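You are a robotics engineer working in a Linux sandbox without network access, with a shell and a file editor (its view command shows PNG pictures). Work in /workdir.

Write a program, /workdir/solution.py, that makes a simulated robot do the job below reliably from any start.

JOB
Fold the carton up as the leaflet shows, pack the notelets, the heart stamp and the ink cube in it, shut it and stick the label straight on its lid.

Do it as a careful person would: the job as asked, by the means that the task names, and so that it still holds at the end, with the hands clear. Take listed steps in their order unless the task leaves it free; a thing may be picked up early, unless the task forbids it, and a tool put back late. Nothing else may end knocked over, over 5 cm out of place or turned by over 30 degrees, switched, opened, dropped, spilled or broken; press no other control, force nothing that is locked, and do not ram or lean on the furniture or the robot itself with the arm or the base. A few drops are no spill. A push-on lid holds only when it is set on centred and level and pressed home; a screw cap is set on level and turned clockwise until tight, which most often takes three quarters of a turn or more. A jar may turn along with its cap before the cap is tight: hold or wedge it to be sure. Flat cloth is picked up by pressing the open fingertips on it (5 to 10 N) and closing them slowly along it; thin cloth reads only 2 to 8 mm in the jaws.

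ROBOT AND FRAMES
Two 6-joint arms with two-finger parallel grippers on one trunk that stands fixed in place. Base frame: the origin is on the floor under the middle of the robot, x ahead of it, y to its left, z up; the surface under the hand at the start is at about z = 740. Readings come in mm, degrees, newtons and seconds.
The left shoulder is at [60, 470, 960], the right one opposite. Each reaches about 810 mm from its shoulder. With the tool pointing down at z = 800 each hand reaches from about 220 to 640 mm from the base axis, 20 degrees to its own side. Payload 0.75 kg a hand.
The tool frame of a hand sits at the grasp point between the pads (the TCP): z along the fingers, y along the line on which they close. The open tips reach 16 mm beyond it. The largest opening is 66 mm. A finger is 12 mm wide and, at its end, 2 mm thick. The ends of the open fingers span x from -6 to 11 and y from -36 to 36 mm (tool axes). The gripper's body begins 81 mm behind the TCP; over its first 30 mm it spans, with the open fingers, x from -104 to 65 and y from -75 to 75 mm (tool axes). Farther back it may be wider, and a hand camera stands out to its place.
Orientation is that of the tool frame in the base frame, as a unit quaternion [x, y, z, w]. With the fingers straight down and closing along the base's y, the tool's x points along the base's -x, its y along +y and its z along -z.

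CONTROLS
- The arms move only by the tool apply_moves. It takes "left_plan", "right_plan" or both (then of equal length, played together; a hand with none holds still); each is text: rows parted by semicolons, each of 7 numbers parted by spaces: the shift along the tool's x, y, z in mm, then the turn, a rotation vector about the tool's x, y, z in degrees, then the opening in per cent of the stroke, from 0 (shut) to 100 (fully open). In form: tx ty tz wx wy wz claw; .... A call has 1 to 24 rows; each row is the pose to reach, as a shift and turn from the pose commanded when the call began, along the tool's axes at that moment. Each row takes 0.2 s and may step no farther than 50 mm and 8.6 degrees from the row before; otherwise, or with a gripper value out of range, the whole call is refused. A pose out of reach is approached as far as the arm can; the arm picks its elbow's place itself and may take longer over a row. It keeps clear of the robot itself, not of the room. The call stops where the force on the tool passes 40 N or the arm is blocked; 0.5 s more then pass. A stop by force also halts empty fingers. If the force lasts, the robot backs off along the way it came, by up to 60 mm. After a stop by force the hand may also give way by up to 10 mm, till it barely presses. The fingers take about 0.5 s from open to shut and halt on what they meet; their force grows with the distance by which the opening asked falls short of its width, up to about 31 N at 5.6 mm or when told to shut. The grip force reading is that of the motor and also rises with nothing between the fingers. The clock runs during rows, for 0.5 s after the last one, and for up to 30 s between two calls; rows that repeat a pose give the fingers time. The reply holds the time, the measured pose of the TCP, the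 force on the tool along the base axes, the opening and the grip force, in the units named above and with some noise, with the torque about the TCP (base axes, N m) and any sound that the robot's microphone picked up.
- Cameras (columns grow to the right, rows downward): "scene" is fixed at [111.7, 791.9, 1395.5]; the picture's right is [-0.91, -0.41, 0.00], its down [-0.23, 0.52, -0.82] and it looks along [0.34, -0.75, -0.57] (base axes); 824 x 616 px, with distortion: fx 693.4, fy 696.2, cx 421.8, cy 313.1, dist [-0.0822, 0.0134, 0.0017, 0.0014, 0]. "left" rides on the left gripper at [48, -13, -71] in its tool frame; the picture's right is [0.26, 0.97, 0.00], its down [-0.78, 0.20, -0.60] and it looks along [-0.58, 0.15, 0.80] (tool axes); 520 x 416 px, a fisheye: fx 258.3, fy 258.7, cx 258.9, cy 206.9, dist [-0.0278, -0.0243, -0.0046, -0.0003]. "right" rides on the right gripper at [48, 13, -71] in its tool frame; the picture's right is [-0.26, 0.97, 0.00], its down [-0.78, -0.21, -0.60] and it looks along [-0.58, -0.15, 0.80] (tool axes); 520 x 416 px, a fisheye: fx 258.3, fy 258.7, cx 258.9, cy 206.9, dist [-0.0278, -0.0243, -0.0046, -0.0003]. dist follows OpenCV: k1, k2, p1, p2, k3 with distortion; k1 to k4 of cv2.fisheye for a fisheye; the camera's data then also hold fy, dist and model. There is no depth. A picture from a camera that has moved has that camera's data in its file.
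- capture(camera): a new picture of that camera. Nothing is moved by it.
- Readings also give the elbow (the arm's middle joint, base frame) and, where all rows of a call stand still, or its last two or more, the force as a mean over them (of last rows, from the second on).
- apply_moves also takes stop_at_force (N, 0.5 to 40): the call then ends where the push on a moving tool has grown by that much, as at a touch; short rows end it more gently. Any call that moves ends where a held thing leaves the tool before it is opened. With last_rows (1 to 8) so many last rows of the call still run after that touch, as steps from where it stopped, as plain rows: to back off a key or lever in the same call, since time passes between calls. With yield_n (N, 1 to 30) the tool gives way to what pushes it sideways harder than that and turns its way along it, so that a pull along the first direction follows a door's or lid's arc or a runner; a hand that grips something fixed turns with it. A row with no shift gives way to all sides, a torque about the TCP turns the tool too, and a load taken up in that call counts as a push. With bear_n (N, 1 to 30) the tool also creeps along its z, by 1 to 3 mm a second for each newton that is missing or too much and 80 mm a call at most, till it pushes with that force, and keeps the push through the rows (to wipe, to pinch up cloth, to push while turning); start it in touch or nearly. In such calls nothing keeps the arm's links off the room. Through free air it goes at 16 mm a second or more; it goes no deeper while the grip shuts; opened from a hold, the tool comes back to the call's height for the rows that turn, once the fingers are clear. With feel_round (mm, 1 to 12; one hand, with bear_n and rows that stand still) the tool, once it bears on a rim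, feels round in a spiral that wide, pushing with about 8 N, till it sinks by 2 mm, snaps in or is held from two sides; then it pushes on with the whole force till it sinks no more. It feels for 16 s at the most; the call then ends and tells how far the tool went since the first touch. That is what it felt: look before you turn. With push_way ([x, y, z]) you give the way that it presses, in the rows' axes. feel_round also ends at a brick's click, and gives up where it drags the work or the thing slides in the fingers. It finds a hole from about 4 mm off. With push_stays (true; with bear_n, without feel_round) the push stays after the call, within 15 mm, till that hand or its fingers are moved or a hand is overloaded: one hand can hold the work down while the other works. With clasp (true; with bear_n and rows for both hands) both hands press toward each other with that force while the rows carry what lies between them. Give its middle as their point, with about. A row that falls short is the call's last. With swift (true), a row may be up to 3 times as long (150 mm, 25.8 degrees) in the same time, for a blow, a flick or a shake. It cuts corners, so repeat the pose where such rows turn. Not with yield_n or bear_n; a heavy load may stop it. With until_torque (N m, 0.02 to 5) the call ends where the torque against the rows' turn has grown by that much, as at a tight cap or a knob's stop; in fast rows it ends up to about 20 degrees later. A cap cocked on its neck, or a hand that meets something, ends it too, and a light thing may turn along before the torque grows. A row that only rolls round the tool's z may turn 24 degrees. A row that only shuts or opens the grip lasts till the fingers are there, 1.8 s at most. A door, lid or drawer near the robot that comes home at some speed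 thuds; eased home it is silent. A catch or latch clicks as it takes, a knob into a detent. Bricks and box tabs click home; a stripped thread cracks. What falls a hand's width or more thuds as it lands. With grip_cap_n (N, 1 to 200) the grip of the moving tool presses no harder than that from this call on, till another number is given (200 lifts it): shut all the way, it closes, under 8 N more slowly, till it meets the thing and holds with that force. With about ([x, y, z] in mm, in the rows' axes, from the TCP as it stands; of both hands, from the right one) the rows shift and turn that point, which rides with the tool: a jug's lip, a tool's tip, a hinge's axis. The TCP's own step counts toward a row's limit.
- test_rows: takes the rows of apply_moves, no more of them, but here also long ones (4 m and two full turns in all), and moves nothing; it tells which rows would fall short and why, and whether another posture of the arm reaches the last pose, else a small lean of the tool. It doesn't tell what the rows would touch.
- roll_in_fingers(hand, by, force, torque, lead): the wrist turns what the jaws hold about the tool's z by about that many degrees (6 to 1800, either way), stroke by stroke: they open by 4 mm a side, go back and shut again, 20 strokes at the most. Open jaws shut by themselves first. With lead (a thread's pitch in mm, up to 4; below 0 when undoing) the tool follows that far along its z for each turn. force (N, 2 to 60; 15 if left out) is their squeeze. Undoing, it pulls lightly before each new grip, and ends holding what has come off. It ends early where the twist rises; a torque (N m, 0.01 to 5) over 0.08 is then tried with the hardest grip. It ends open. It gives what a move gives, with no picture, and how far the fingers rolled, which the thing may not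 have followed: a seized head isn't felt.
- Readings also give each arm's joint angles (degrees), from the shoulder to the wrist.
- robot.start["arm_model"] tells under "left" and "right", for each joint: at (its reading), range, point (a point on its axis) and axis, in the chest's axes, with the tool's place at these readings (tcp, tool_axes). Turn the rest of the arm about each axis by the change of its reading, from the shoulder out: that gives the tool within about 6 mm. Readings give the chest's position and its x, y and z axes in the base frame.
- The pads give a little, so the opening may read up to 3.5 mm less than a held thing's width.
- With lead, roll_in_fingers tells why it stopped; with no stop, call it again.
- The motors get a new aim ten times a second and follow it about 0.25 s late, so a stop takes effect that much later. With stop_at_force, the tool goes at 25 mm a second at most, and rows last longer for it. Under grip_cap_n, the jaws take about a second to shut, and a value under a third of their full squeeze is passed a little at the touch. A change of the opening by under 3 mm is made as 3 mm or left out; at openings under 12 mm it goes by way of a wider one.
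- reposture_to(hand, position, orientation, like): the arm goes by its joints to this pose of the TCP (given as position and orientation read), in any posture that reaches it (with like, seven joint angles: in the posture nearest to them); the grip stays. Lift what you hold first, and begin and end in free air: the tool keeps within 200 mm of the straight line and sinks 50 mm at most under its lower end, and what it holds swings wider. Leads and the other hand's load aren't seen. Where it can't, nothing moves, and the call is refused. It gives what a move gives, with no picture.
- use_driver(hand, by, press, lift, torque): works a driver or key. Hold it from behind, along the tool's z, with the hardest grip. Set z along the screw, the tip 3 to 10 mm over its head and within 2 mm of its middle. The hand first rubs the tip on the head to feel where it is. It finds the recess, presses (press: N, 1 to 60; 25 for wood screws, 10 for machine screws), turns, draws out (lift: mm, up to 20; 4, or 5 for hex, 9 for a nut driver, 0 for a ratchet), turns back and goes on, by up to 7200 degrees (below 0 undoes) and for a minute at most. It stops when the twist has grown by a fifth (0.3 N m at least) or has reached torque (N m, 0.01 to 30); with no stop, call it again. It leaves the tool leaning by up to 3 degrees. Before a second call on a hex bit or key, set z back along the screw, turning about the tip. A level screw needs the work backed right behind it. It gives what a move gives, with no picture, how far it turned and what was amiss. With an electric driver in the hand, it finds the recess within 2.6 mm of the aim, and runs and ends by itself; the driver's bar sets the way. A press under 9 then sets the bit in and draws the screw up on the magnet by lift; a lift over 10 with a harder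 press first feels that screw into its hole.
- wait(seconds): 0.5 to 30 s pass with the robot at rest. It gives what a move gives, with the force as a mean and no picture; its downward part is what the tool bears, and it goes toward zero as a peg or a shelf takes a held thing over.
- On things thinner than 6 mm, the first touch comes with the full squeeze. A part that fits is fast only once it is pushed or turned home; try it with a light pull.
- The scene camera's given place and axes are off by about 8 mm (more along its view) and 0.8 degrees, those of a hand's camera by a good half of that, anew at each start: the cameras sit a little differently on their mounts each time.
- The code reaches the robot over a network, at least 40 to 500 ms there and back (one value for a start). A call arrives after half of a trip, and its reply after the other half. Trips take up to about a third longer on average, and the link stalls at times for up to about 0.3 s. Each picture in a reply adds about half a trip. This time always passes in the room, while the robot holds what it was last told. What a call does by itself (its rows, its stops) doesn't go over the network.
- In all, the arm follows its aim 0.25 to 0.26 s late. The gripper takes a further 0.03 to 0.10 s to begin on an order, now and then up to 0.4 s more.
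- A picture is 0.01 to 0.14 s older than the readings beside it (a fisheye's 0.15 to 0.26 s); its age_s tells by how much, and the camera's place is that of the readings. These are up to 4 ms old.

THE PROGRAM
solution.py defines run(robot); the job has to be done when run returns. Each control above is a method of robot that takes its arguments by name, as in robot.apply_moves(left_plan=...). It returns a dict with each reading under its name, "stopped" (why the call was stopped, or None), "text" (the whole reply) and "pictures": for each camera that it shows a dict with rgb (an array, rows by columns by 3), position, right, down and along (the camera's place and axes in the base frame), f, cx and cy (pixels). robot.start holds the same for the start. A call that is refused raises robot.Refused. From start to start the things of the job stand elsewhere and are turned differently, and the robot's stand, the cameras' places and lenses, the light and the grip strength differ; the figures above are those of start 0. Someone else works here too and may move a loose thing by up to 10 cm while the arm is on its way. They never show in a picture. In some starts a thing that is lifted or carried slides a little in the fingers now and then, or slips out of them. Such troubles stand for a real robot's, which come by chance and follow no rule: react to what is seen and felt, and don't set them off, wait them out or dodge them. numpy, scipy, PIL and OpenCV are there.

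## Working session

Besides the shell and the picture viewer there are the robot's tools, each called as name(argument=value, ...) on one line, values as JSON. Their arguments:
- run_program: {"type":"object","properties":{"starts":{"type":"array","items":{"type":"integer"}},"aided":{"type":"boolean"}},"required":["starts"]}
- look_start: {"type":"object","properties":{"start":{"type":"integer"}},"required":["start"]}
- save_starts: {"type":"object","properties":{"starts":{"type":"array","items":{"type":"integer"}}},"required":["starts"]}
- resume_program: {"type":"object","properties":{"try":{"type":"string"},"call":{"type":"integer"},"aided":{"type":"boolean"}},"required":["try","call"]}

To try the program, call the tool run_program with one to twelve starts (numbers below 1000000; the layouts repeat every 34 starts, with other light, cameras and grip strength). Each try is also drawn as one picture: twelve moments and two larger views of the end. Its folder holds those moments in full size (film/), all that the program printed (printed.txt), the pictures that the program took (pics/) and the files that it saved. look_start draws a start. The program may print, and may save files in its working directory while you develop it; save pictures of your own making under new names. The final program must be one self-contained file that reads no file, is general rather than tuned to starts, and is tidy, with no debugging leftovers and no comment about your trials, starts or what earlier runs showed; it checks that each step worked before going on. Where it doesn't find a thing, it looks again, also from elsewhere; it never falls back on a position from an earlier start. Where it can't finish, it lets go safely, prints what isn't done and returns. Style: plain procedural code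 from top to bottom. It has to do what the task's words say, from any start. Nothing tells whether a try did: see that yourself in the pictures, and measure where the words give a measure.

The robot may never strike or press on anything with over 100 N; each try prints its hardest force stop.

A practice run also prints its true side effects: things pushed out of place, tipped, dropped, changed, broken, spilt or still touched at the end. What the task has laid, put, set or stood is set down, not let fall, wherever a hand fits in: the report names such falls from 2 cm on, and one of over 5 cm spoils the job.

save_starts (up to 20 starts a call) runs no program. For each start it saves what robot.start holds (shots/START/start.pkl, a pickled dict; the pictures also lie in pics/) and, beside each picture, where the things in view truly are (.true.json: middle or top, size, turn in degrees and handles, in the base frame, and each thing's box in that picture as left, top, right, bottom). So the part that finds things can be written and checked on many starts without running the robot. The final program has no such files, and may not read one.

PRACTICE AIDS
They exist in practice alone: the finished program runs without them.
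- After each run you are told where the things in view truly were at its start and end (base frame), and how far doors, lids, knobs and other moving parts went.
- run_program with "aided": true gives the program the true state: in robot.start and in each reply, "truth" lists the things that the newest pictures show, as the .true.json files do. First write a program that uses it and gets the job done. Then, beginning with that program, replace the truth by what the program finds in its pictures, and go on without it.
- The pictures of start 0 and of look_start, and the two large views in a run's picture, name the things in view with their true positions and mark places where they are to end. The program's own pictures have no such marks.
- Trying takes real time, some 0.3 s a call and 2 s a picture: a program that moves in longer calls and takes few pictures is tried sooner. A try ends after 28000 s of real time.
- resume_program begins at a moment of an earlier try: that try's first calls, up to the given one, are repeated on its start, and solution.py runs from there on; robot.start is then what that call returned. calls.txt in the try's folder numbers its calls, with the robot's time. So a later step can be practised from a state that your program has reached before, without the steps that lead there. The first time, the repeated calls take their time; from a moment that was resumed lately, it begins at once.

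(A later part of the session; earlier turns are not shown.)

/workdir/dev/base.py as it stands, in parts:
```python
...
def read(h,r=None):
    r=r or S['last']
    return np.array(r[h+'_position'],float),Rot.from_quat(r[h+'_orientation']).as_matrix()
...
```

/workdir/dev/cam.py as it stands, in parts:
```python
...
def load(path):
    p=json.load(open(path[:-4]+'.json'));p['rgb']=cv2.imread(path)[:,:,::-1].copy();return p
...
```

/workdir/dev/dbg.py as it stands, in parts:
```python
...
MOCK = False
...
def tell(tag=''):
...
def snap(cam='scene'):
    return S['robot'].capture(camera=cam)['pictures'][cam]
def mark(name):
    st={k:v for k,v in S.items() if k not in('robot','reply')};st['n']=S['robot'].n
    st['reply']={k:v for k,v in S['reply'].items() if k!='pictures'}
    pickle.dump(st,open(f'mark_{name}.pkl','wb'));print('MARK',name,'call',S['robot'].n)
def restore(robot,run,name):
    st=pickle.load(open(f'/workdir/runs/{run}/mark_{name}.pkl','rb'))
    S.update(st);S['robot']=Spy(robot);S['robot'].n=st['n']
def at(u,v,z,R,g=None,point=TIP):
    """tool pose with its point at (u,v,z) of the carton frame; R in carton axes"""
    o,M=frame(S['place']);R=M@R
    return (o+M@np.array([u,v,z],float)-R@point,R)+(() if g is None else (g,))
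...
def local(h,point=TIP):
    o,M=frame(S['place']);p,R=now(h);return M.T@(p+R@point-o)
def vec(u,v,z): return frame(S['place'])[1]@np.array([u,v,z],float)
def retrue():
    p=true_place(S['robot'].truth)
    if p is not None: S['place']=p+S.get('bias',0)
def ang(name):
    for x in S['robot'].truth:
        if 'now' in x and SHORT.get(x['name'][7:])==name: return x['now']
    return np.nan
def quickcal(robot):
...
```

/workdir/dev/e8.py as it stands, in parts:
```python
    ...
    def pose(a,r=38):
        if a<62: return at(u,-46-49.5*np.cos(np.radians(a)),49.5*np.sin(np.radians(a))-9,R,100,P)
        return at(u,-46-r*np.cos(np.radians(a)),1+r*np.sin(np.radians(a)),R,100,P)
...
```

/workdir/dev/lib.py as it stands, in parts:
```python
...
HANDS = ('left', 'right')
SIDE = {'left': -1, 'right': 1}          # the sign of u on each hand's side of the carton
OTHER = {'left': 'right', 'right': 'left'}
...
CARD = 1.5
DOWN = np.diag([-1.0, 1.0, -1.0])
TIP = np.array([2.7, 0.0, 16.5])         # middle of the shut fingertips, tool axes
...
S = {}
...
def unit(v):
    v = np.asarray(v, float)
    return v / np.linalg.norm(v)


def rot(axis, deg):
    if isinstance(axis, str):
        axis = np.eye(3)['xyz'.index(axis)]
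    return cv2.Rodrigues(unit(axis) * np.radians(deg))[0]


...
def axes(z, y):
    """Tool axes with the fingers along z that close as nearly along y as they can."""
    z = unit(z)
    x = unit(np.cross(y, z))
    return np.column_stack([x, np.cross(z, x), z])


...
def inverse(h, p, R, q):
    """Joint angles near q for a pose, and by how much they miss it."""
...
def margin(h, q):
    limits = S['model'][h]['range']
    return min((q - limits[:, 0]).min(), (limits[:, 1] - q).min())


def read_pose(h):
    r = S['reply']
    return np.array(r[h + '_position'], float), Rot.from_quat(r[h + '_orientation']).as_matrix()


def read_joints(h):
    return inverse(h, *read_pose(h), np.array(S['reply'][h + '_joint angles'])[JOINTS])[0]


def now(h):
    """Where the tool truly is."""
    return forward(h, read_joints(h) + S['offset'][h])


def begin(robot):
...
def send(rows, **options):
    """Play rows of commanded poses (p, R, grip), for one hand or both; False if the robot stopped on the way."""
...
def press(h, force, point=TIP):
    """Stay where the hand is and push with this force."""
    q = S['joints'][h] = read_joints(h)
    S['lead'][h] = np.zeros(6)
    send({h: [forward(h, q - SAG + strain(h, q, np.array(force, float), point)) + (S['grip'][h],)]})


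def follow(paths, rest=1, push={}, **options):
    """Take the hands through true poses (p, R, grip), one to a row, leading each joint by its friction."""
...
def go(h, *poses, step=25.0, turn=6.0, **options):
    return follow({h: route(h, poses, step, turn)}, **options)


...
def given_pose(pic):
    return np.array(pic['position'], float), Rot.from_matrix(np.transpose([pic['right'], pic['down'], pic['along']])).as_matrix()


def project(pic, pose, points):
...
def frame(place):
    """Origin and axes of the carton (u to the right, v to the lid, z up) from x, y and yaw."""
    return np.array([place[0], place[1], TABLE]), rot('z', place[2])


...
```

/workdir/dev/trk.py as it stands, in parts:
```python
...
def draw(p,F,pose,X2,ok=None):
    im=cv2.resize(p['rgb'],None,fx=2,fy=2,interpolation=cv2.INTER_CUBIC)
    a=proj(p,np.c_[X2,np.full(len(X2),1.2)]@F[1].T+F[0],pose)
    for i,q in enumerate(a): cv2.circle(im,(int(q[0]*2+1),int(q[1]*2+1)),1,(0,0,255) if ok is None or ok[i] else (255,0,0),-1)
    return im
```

resume_program(try="013_start11", call=91, aided=true)

```text
start 11: the program ran to its end; ended at 260 s after 36 calls; force stops 1, the hardest at 40 N; side effects: stationery box is still touched; picture: runs/019_start11/film.png
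truly, at the start (base frame, mm): carton middle [362.0, 33.0, 741.0], turned -90.0 degrees; notelets middle [407.0, -319.0, 755.0], turned -87.0 degrees; carton inside top [366.0, 33.0, 742.0], turned -90.0 degrees; heart stamp middle [497.0, -330.0, 757.0], turned -98.0 degrees; ink cube middle [577.0, -316.0, 755.0], turned -85.0 degrees; label middle [378.0, 384.0, 815.0], turned -123.0 degrees; carton left outer wall middle [362.0, 134.0, 741.0], turned to -0.0 degrees (shut 90.0, open 0.0); carton left front ear middle [292.0, 126.0, 741.0], turned to -0.0 degrees (shut 90.0, open 0.0); carton left wall top middle [362.0, 162.0, 741.0], turned to -0.0 degrees (shut 90.0, open 0.0); carton front wall middle [291.0, 33.0, 741.0], turned to 0.0 degrees (shut 90.0, open 0.0); carton left inner wall middle [362.0, 188.0, 741.0], turned to -0.0 degrees (shut 90.0, open 0.0); carton left back ear middle [431.0, 126.0, 741.0], turned to 0.0 degrees (shut 90.0, open 0.0); carton back wall middle [433.0, 33.0, 741.0], turned to -0.0 degrees (shut 90.0, open 0.0); carton right front ear middle [292.0, -60.0, 741.0], turned to -0.0 degrees (shut 90.0, open 0.0); carton left lid wing middle [504.0, 119.0, 741.0], turned to 0.0 degrees (shut 90.0, open 0.0); carton right outer wall middle [362.0, -68.0, 741.0], turned to -0.0 degrees (shut 90.0, open 0.0)
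truly, at the end (base frame, mm): carton middle [391.0, 44.0, 741.0], turned -78.0 degrees; notelets middle [407.0, -319.0, 755.0], turned -87.0 degrees; carton inside top [395.0, 45.0, 742.0], turned -78.0 degrees; heart stamp middle [497.0, -330.0, 757.0], turned -98.0 degrees; ink cube middle [577.0, -316.0, 755.0], turned -85.0 degrees; label middle [378.0, 384.0, 815.0], turned -123.0 degrees; carton left outer wall middle [370.0, 142.0, 741.0], turned to 0.1 degrees (shut 90.0, open 0.0); carton left back ear middle [439.0, 149.0, 741.0], turned to 0.6 degrees (shut 90.0, open 0.0); carton back wall middle [461.0, 59.0, 741.0], turned to 0.0 degrees (shut 90.0, open 0.0); carton front wall middle [340.0, 32.0, 765.0], turned to 73.7 degrees (shut 90.0, open 0.0); carton left wall top middle [364.0, 169.0, 741.0], turned to -0.0 degrees (shut 90.0, open 0.0); carton right front ear middle [360.0, -58.0, 763.0], turned to -0.3 degrees (shut 90.0, open 0.0); carton left front ear middle [320.0, 123.0, 763.0], turned to -0.0 degrees (shut 90.0, open 0.0); carton left inner wall middle [358.0, 195.0, 741.0], turned to -0.0 degrees (shut 90.0, open 0.0); carton left lid wing middle [512.0, 158.0, 741.0], turned to -0.0 degrees (shut 90.0, open 0.0); carton lid middle [529.0, 74.0, 741.0], turned to -0.0 degrees (shut 90.0, open 0.0)
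truly, parts that move: carton left outer wall turns from 90 (shut) to 0 (open) degrees: -0 at the start, -0 to 0.1 on the way, 0.1 at the end; carton left front ear turns from 90 (shut) to 0 (open) degrees: -0 at the start, -0 to -0 on the way, -0 at the end; carton left wall top turns from 90 (shut) to 0 (open) degrees: -0 at the start, -0 to -0 on the way, -0 at the end; carton front wall turns from 90 (shut) to 0 (open) degrees: 0 at the start, 0 to 124.6 on the way, 73.7 at the end; carton left inner wall turns from 90 (shut) to 0 (open) degrees: -0 at the start, -0 to -0 on the way, -0 at the end; carton left back ear turns from 90 (shut) to 0 (open) degrees: 0 at the start, 0 to 0.6 on the way, 0.6 at the end; carton back wall turns from 90 (shut) to 0 (open) degrees: -0 at the start, -0 to 0.3 on the way, 0 at the end; carton right front ear turns from 90 (shut) to 0 (open) degrees: -0 at the start, -0.3 to 0.4 on the way, -0.3 at the end
peak 50 wait 0: 41.8 41.8 rest 17.8 [ 41.8 -81.6  25.9] [362.6  32.9 -90.2]
peak 50 wait 12: 42.9 51.7 rest 27.3 [ 40.6 -81.   27. ] [363.6  32.9 -90.2]
peak 70 wait 0: 79.4 79.4 rest 37.9 [ 42.6 -54.2  38.1] [363.8  32.9 -90. ]
peak 70 wait 12: 80.7 83.4 rest 47.8 [ 41.8 -53.5  38.2] [363.8  32.9 -90. ]
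peak 70 wait 0: 83.7 83.7 rest 47.9 [ 42.5 -50.6  37.6] [363.8  32.9 -90. ]
peak 90 wait 0: 95.8 95.8 rest 50.6 [ 42.7 -41.7  40.3] [363.8  32.9 -90. ]
peak 90 wait 12: 96.9 99.1 rest 57.5 [ 41.8 -40.7  40. ] [364.   32.9 -89.7]
peak 110 wait 0: 107.7 107.7 rest 59.5 [ 42.2 -31.9  39.6] [364.8  33.3 -89.2]
peak 110 wait 12: 107.7 108.6 rest 63.6 [ 42.2 -31.8  39.4] [366.8  33.9 -88.5]
peak 135 wait 0: 120.7 120.7 rest 66.5 [ 39.4 -17.4  37.5] [371.8  36.3 -86.1]
peak 135 wait 12: 123.1 123.6 rest 73.0 [ 44.2 -11.9  38.4] [379.4  39.5 -82.7]
HALT right stopped in row 9 (left hand): the force on the tool passed its limit at 40 N (the readings are from after the stop) (hand on the other arm); the commanded pose is now the measured one []
peak 160 wait 0: 124.6 124.6 rest 73.7 [46.1 -8.4 36.4] [391.8  43.9 -78.6]
[126]  | F=74 Lbe=1 | [392  45 741] -78 t0 | L[-38.7  24.    4.5] e[-11.7  22.2  -0.5] w0 R[ 40.  -73.9  73.2] e[-0.3 -4.8  1.6] w66
[127] waited | F=74 Lbe=1 | [391  44 741] -78 t0 | L[-38.7  24.    4.5] e[-11.7  22.2  -0.5] w0 R[ 40.  -73.9  73.2] e[-0.3 -4.8  1.6] w66
MARK p call 127
```

```bash
cd /workdir/dev; cat > geo.py <<'E'

# ---------------------------------------------------------------- the carton's panels

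def mirrored(half):
    return half + [(-u, v) for u, v in half[::-1] if u]


# name: (parent, a point of its crease, the way from the crease to its free end, outline), all on the flat blank
PANELS = {
    'base': (None, (0, 0), (1, 0), mirrored([(75.7, -46), (75.7, 46)])),
    'front': ('base', (0, -46), (0, -1), mirrored([(0, -86), (6, -88), (10.5, -92), (12, -95.5), (73.4, -95.5), (73.4, -46)])),
    'back': ('base', (0, 46), (0, 1), mirrored([(73.4, 46), (73.4, 96)])),
    'lid': ('back', (0, 96), (0, 1), mirrored([(67.5, 96), (67.5, 185.5)])),
    'tuck': ('lid', (0, 185.5), (0, 1), mirrored([(63, 185.5), (63, 208), (60, 219), (53, 226), (43, 229)])),
}
for hand, s in SIDE.items():
    for part, parent, u, corners in [
            ('front ear', 'front', 73.4, [(73.4, -93.5), (92, -93.5), (114.5, -79), (114.5, -53), (111, -49), (73.4, -49)]),
            ('back ear', 'back', 73.4, [(73.4, 49), (111, 49), (114.5, 53), (114.5, 79), (92, 93.5), (73.4, 93.5)]),
            ('outer', 'base', 75.7, [(75.7, -46.5), (125.7, -46.5), (125.7, 46.5), (75.7, 46.5)]),
            ('top', hand + ' outer', 125.7, [(125.7, -44), (130.6, -43.3), (130.6, 43.3), (125.7, 44)]),
            ('inner', hand + ' top', 130.6, [(130.6, -43.3), (179, -41), (179, 41), (130.6, 43.3)]),
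            ('wing', 'lid', 67.5, [(67.5, 98), (76, 99), (90, 107), (100, 118), (107, 130), (109.5, 140), (109.5, 164), (67.5, 180)])]:
        PANELS[hand + ' ' + part] = (parent, (s * u, 0), (s, 0), [(s * a, b) for a, b in corners[::s]])


def fold(angles):
    """For each panel, the turn and shift that take it from the flat blank to its place in the carton's frame."""
    poses = {None: (np.eye(3), np.zeros(3))}
    for name, (parent, point, way, _) in PANELS.items():
        R, t = poses[parent]
        r = rot([way[1], -way[0], 0], angles.get(name, 0.0))
        c = np.array([point[0], point[1], CARD / 2])
        poses[name] = (R @ r, t + R @ (c - r @ c))
    return poses


def spread(corners, step=5.0):
    corners = np.array(corners, 'float32')
    low, high = corners.min(0), corners.max(0)
    grid = np.stack(np.meshgrid(*[np.linspace(a, b, int((b - a) / step) + 2) for a, b in zip(low, high)]), -1).reshape(-1, 2)
    inside = [cv2.pointPolygonTest(corners, tuple(p), True) > -0.3 for p in grid.tolist()]
    return np.c_[grid[inside], np.full(sum(inside), CARD / 2)]


SKIN = {name: spread(panel[3]) for name, panel in PANELS.items()}


def hand_balls(h, width):
    """Balls (x, y, z, radius) in the tool's axes that fill the hand."""
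    balls = []
    for side in (-1, 1):
        for s in (2, 7, 13, 20, 28, 37, 47, 58, 70, 84):
            r = 1.2 + 0.15 * s
            for x in np.linspace(-2.5 - 0.2 * min(s, 66) + r, 8 + 0.33 * min(s, 66) - r, 3):
                balls.append((x, side * (width / 2 + r), 16.5 - s, r))
        balls += [(0, side * (width / 2 + 24), -92, 18), (12, side * 36, -100, 19), (-12, side * 36, -100, 19)]
    balls += [(0, 0, z, 32) for z in (-112, -140, -170, -200)]
    balls += [(50, 13 * SIDE[h], -74, 16), (35, 8 * SIDE[h], -92, 14), (-50, 0, -125, 20), (-85, 0, -122, 29)]
    return np.array(balls)
E
cat > view.py <<'E'
# offline: clearance report and pictures of planned poses
def arm_balls(h,p,R,g):
    q,miss=inverse(h,p,R,np.array([50,30,80,0,60,0.]) if 'last' not in S or h not in S['last'] else S['last'][h])
    if miss>1 or margin(h,q)<0:
        for roll in (0,120,-120):
            q,miss=inverse(h,p,R,np.array([50,30,80,0,60,roll*1.]))
            if miss<1 and margin(h,q)>0: break
    S.setdefault('last',{})[h]=q
    B=hand_balls(h,g*.66);B=np.c_[B[:,:3]@R.T+p,B[:,3]]
    m=S['model'][h];Rr,t=np.eye(3),np.zeros(3);pts=[]
    for point,axis,turn in zip(m['point'],m['axis'],np.radians(q-m['at'])):
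        pts.append(Rr@point+t);r=cv2.Rodrigues(axis*turn)[0];t=t+Rr@(point-r@point);Rr=Rr@r
    A=[np.r_[pts[4]+(pts[2]-pts[4])*k,36] for k in np.linspace(0,1,8)]
    return np.vstack([B,A]),q,miss
def check(tag,poses,angles,draw=None,skip=()):
    o,M=frame(S['place']);F=fold(angles);out=tag;balls={}
    for h,(p,R,g) in poses.items():
        B,q,miss=arm_balls(h,p,R,g);balls[h]=B
        plat=(np.hypot(np.maximum(B[:,0]-180,0),np.maximum(B[:,2]-833,0))-B[:,3]).min()
        out+=' | %s lim %.0f%s plat %.0f table %.0f'%(h[0].upper(),margin(h,q),' MISS' if miss>1 else '',plat,(B[60:,2]-B[60:,3]).min()-740)
        for n in PANELS:
            X=(SKIN[n]@F[n][0].T+F[n][1])@M.T+o
            d=(np.linalg.norm(X[:,None]-B[None,:,:3],axis=2)-B[:,3]).min()
            if d<6 and n not in skip: out+=' %s:%.0f'%(n,d)
    if len(balls)==2:
        a,b=balls.values();out+=' | hands %.0f'%(np.linalg.norm(a[:,None,:3]-b[None,:,:3],axis=2)-a[:,None,3]-b[None,:,3]).min()
    print(out)
    if draw is not None:
        ims=[]
        for V in (np.array([[1,0,0],[0,0,1],[0,-1,0.]]),np.array([[1,0,0],[0,1,0],[0,0,1.]]),np.array([[0,1,0],[0,0,1],[1,0,0.]])):
            im=np.full((330,500,3),255,'uint8');items=[];c=np.array([250,300 if V[1,2] else 200])
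            px=lambda X:(c+(X@V.T)[...,:2]*[1,-1]).astype('int32')
            for n in PANELS:
                X=np.c_[np.array(PANELS[n][3],float),np.full(len(PANELS[n][3]),.75)]@F[n][0].T+F[n][1];items.append(((X@V[2]).mean(),X,None))
            for h,B in balls.items():
                for b in B: X=M.T@(b[:3]-o);items.append((X@V[2],X,(b[3],h)))
            for d,X,r in sorted(items,key=lambda i:i[0]):
                if r is None: cv2.fillPoly(im,[px(X)],(200,180,250));cv2.polylines(im,[px(X)],True,(80,0,160))
                else: cv2.circle(im,tuple(px(X).tolist()),int(r[0]),(160,90,40) if r[1]=='left' else (40,120,40),1)
            ims.append(im)
        cv2.putText(ims[0],tag,(5,15),0,.5,(0,0,0));draw.append(np.hstack(ims))
def offline(n,place):
    import types
    begin(types.SimpleNamespace(start=pickle.load(open(f'/workdir/shots/{n}/start.pkl','rb'))));S['place']=np.array(place,float)
def show(ims): cv2.imwrite('/tmp/m.png',np.vstack(ims))
E
cat > ov.py <<'E'
exec(open('lib.py').read()+open('geo.py').read()+open('dbg.py').read()+open('view.py').read())
ims=[]
for n in (5,3,22,1):
    offline(n,(0,0,0));pic=S['reply']['pictures']['scene'];im=cv2.resize(pic['rgb'][:,:,::-1],None,fx=2,fy=2);im=np.clip(im.astype(float)*1.8,0,255).astype('uint8');pose=given_pose(pic)
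    for h in HANDS:
        B,_,_=arm_balls(h,*read_pose(h),100);im2=im.copy()
        for b in B[:-7]:
            c=project(pic,pose,b[None,:3])[0]*2;d=(b[:3]-pose[0])@pose[1][:,2]
            cv2.circle(im2,tuple(int(v) for v in c),int(2*b[3]*pic['f']/d),(0,255,255),1)
        c=(project(pic,pose,B[68:69,:3])[0]*2);d=(B[68,:3]-pose[0])@pose[1][:,2];r=2*170*pic['f']/d
        ims.append(cv2.resize(cv2.getRectSubPix(im2,(int(2*r),int(2*r)),tuple(c)),(450,450)))
cv2.imwrite('/tmp/m.png',np.vstack([np.hstack(ims[:4]),np.hstack(ims[4:])]))
E
python3 ov.py
```

```text
(no output)
```

View /tmp/m.png

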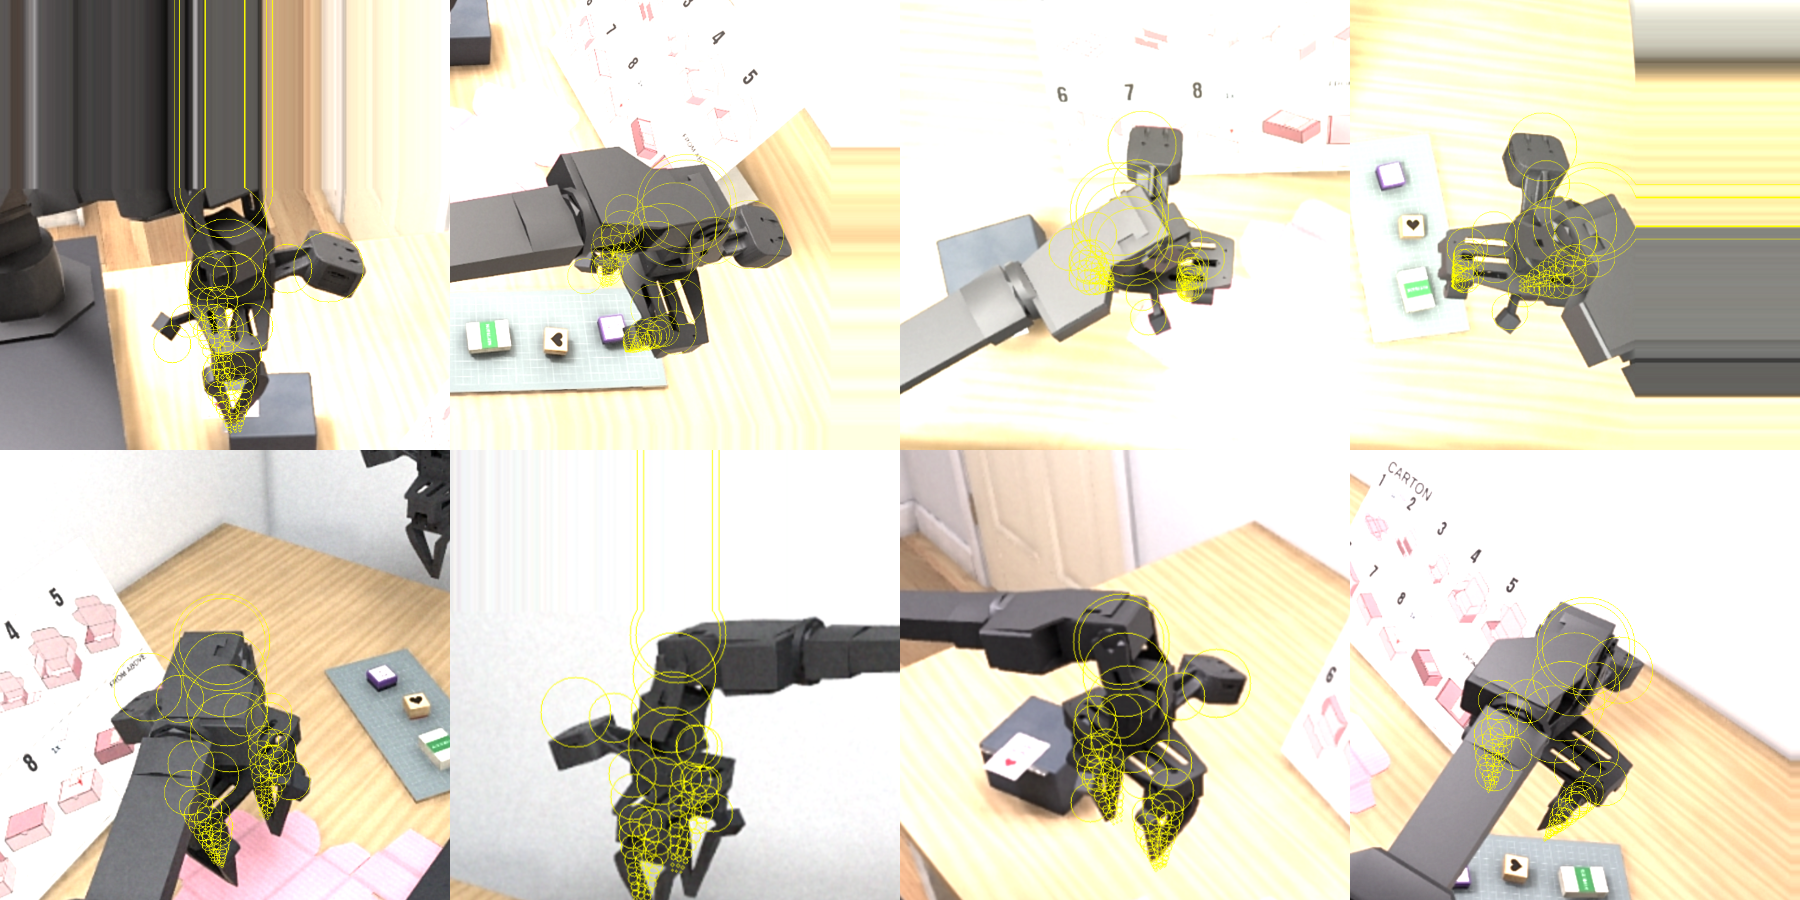

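```bash
cd /workdir/dev; python3 - <<'E'
s=open('geo.py').read()
s=s.replace("""        balls += [(0, side * (width / 2 + 24), -92, 18), (12, side * 36, -100, 19), (-12, side * 36, -100, 19)]
""","""        balls += [(x, side * y, -97, 16) for x in (-14, 14) for y in (12, 36, 60)]
""").replace("for s in (2, 7, 13, 20, 28, 37, 47, 58, 70, 84):","for s in (2, 7, 13, 20, 28, 37, 47, 58, 70, 84):").replace("""            r = 1.2 + 0.15 * s
            for x in np.linspace(-2.5 - 0.2 * min(s, 66) + r, 8 + 0.33 * min(s, 66) - r, 3):""","""            r, wide = 1.2 + 0.15 * s, s if s < 80 else 45
            for x in np.linspace(-2.5 - 0.22 * wide + r, 8 + 0.3 * wide - r, 3):""").replace("(50, 13 * SIDE[h], -74, 16), (35, 8 * SIDE[h], -92, 14), (-50, 0, -125, 20), (-85, 0, -122, 29)","(54, 14 * SIDE[h], -78, 11), (-50, 0, -127, 18), (-82, 0, -122, 28)")
open('geo.py','w').write(s)
s=open('view.py').read()
s=s.replace("(B[60:,2]-B[60:,3]).min()","(B[B[:,3]>9,2]-B[B[:,3]>9,3]).min()")
open('view.py','w').write(s)
E
cat > prim.py <<'E'

def tilt(du, dv, az):
    """Tool axes in the carton's frame: the hand leans du degrees toward +u and dv toward +v; its camera is on the side az."""
    z = unit([-np.tan(np.radians(du)), -np.tan(np.radians(dv)), -1])
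    return axes(z, np.cross(z, [np.cos(np.radians(az)), np.sin(np.radians(az)), 0]))
def own(h): return 0 if h=='right' else 180
def pad(R,way,width=66):
    """the tip of the pad of the finger that lies on this side"""
    return TIP+[0,np.sign(R[:,1]@way)*width/2,0]
def wait(t): S['reply']=S['robot'].wait(seconds=t)
def hold(h,u,v,R,g=0,F=25,high=90):
    go(h,at(u,v,high,R,g),at(u,v,12,R),step=35,turn=7);go(h,at(u,v,2.5,R),step=4,rest=0)
    press(h,[0,0,-F])
def unhold(h,high=90):
    press(h,[0,0,2]);p,R=now(h);go(h,(p-8*R[:,2]+[0,0,8],R),step=8,rest=0);go(h,(p-R[:,2]*high,R),rest=0)
def pinch(h,edge,n,D,gam,names,gap=5,F=18,turn=7,stay=3):
    n=np.r_[unit(n),0];ax=np.cross([0,0,1],n)      # turning about ax leans the hand inward
    R0=axes([0,0,-1],n)
    if R0[:,0]@[SIDE[h],-1.5,0]<0: R0=axes([0,0,-1],-n)
    R=rot(ax,-1.6)@R0
    OUT=pad(R,-n);e=np.r_[edge,0]-gap*n
    go(h,at(e[0],e[1],70,R,100,OUT),at(e[0],e[1],7,R,100,OUT),step=30,turn=7)
    go(h,at(e[0],e[1],0,R,100,OUT),step=3.6,push={h:([0,0,-F/2],TIP)},rest=0)
    def st(tag):
        w=S['reply'][h+'_width'];retrue()
        print(tag,'out',local(h,pad(R,-n,w)),'in',local(h,pad(R,n,w)),'w %.1f gf %.1f'%(w,S['reply'][h+'_grip_force']),[round(ang(k),1) for k in names])
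    snap(h)
    press(h,[0,0,-F],pad(R,n,24))
    send({h:[S['command'][h]+(D/.66,)]*2});st('closed')
    w=S['reply'][h+'_width']
    IN=pad(R,n,w+2);S['joints'][h]=read_joints(h);p=local(h,IN)
    if not MOCK: R=frame(S['place'])[1].T@now(h)[1]
    else: p[2]=1
    N=int(np.ceil(gam/turn));path=[at(*p,rot(ax,gam*(i+1)/N)@R,(D-3.1*(i>=N//2))/.66,IN) for i in range(N)]
    follow({h:path},push={h:([0,0,-F],IN)},rest=0);st('roll')
    wait(stay);st('held')
    Re=rot(ax,gam)@R
    go(h,at(*(p+[0,0,4]),Re,(D-3.1)/.66,IN),at(*(p+[0,0,8]),Re,100,IN),at(*(p+[0,0,70]),Re,100,IN),at(*(p+[0,0,90]),R,100,IN),turn=7)
    tell('left')
def wall_axes(h,w,a,lam=42):
    up=np.array([0,w*np.cos(np.radians(a)),np.sin(np.radians(a))]);n=np.array([0,-w*up[2],w*up[1]])
    back=np.cos(np.radians(lam))*np.array([SIDE[h],0,0])+np.sin(np.radians(lam))*up
    R=axes(-back,n)
    if R[2,0]>0: R=axes(-back,-n)
    return R,up,n
def on_wall(u,w,a,r,off=0):
    a=np.radians(a);return np.array([u,w*(46+r*np.cos(a)+off*np.sin(a)),.75+r*np.sin(a)-off*np.cos(a)])
def fold_wall(h,w,ah,name):
    s=SIDE[h];R,up,n=wall_axes(h,w,ah);P=pad(R,-n)
    go(h,at(s*135,w*92,70,R,100,P),at(s*130,w*90,6,R,100,P),step=30,turn=7)
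    snap(h)
    go(h,*[at(s*u,w*v,z,R,100,P) for u,v,z in ((100,84,5),(80,82,6),(70,81,8),(60,80,9))],step=6,rest=0);tell('under')
    snap(h)
    push={h:(vec(0,-w*1.5,0),P)}
    follow({h:[at(*on_wall(s*60,w,a,np.interp(a,[20,ah],[35,30]),.75),R,100,P) for a in np.linspace(25,ah,8)]},push=push,rest=0);tell('up')
    c=on_wall(s*60,w,ah,30)
    follow({h:[at(*c,R,g,pad(R,-n,g*.66)) for g in (85,70,55,40,25,10,0)]},rest=1);tell('shut')
    snap(h)
    unhold(OTHER[h],130)
    retrue();S['joints'][h]=read_joints(h)
    follow({h:[at(*on_wall(s*60,w,a,30),wall_axes(h,w,a)[0],0) for a in np.linspace(ah,119,int((119-ah)/6)+2)[1:]]});tell('over')
    snap(h);snap()
    wait(6);tell('held')
    follow({h:[at(*on_wall(s*60,w,a,30),wall_axes(h,w,a)[0],0) for a in np.linspace(119,82,7)[1:]]});
    R=wall_axes(h,w,82)[0];c=on_wall(s*60,w,82,30)
    go(h,at(*c,R,60),at(*(c-100*R[:,2]),R,60));retrue();tell('free')
E
cat > e10.py <<'E'
def run(robot):
    if MOCK: quickcal(robot)
    else: restore(robot,'005_start11','cal'); S['bias']=np.array([-0.2,-1.7,-0.7]); retrue()
    go('left',([300,300,1000],DOWN),step=40,turn=7)
    for w,ah,names in ((1,75,['B','Rbe']),(-1,88,['F','Rfe'])):
        pinch('right',(99,w*89),(-.54,-w*.84),54,30,names)
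        go('right',at(170,w*60,130,wall_axes('right',w,ah)[0]),step=35,turn=7)
        retrue()
        hold('left',-25,-5,tilt(-45,0,180))
        fold_wall('right',w,ah,names[0])
        go('left',([300,300,1000],DOWN),step=40,turn=7)
        mark('w%d'%w)
E
echo 'cd /workdir/dev; cat lib.py geo.py dbg.py prim.py $1 > ../solution.py; python3 mock.py ${2:-11} 2>&1 | tail -${3:-1} | cut -c1-200' > b; chmod +x b; ./b e10.py 11 5
```

```text
    follow({h:[at(*on_wall(s*60,w,a,30),wall_axes(h,w,a)[0],0) for a in np.linspace(ah,119,int((119-ah)/6)+2)[1:]]});tell('over')
    ~~~~~~^^^^^^^^^^^^^^^^^^^^^^^^^^^^^^^^^^^^^^^^^^^^^^^^^^^^^^^^^^^^^^^^^^^^^^^^^^^^^^^^^^^^^^^^^^^^^^^^^^^^^^^^^^
  File "/workdir/solution.py", line 175, in follow
    raise Failed('the %s hand does not reach %s %s' % (h, np.round(p), np.round(new)))
sol.Failed: the right hand does not reach [391. -37. 780.] [  46.   39.  108.  130.   25. -179.]
```

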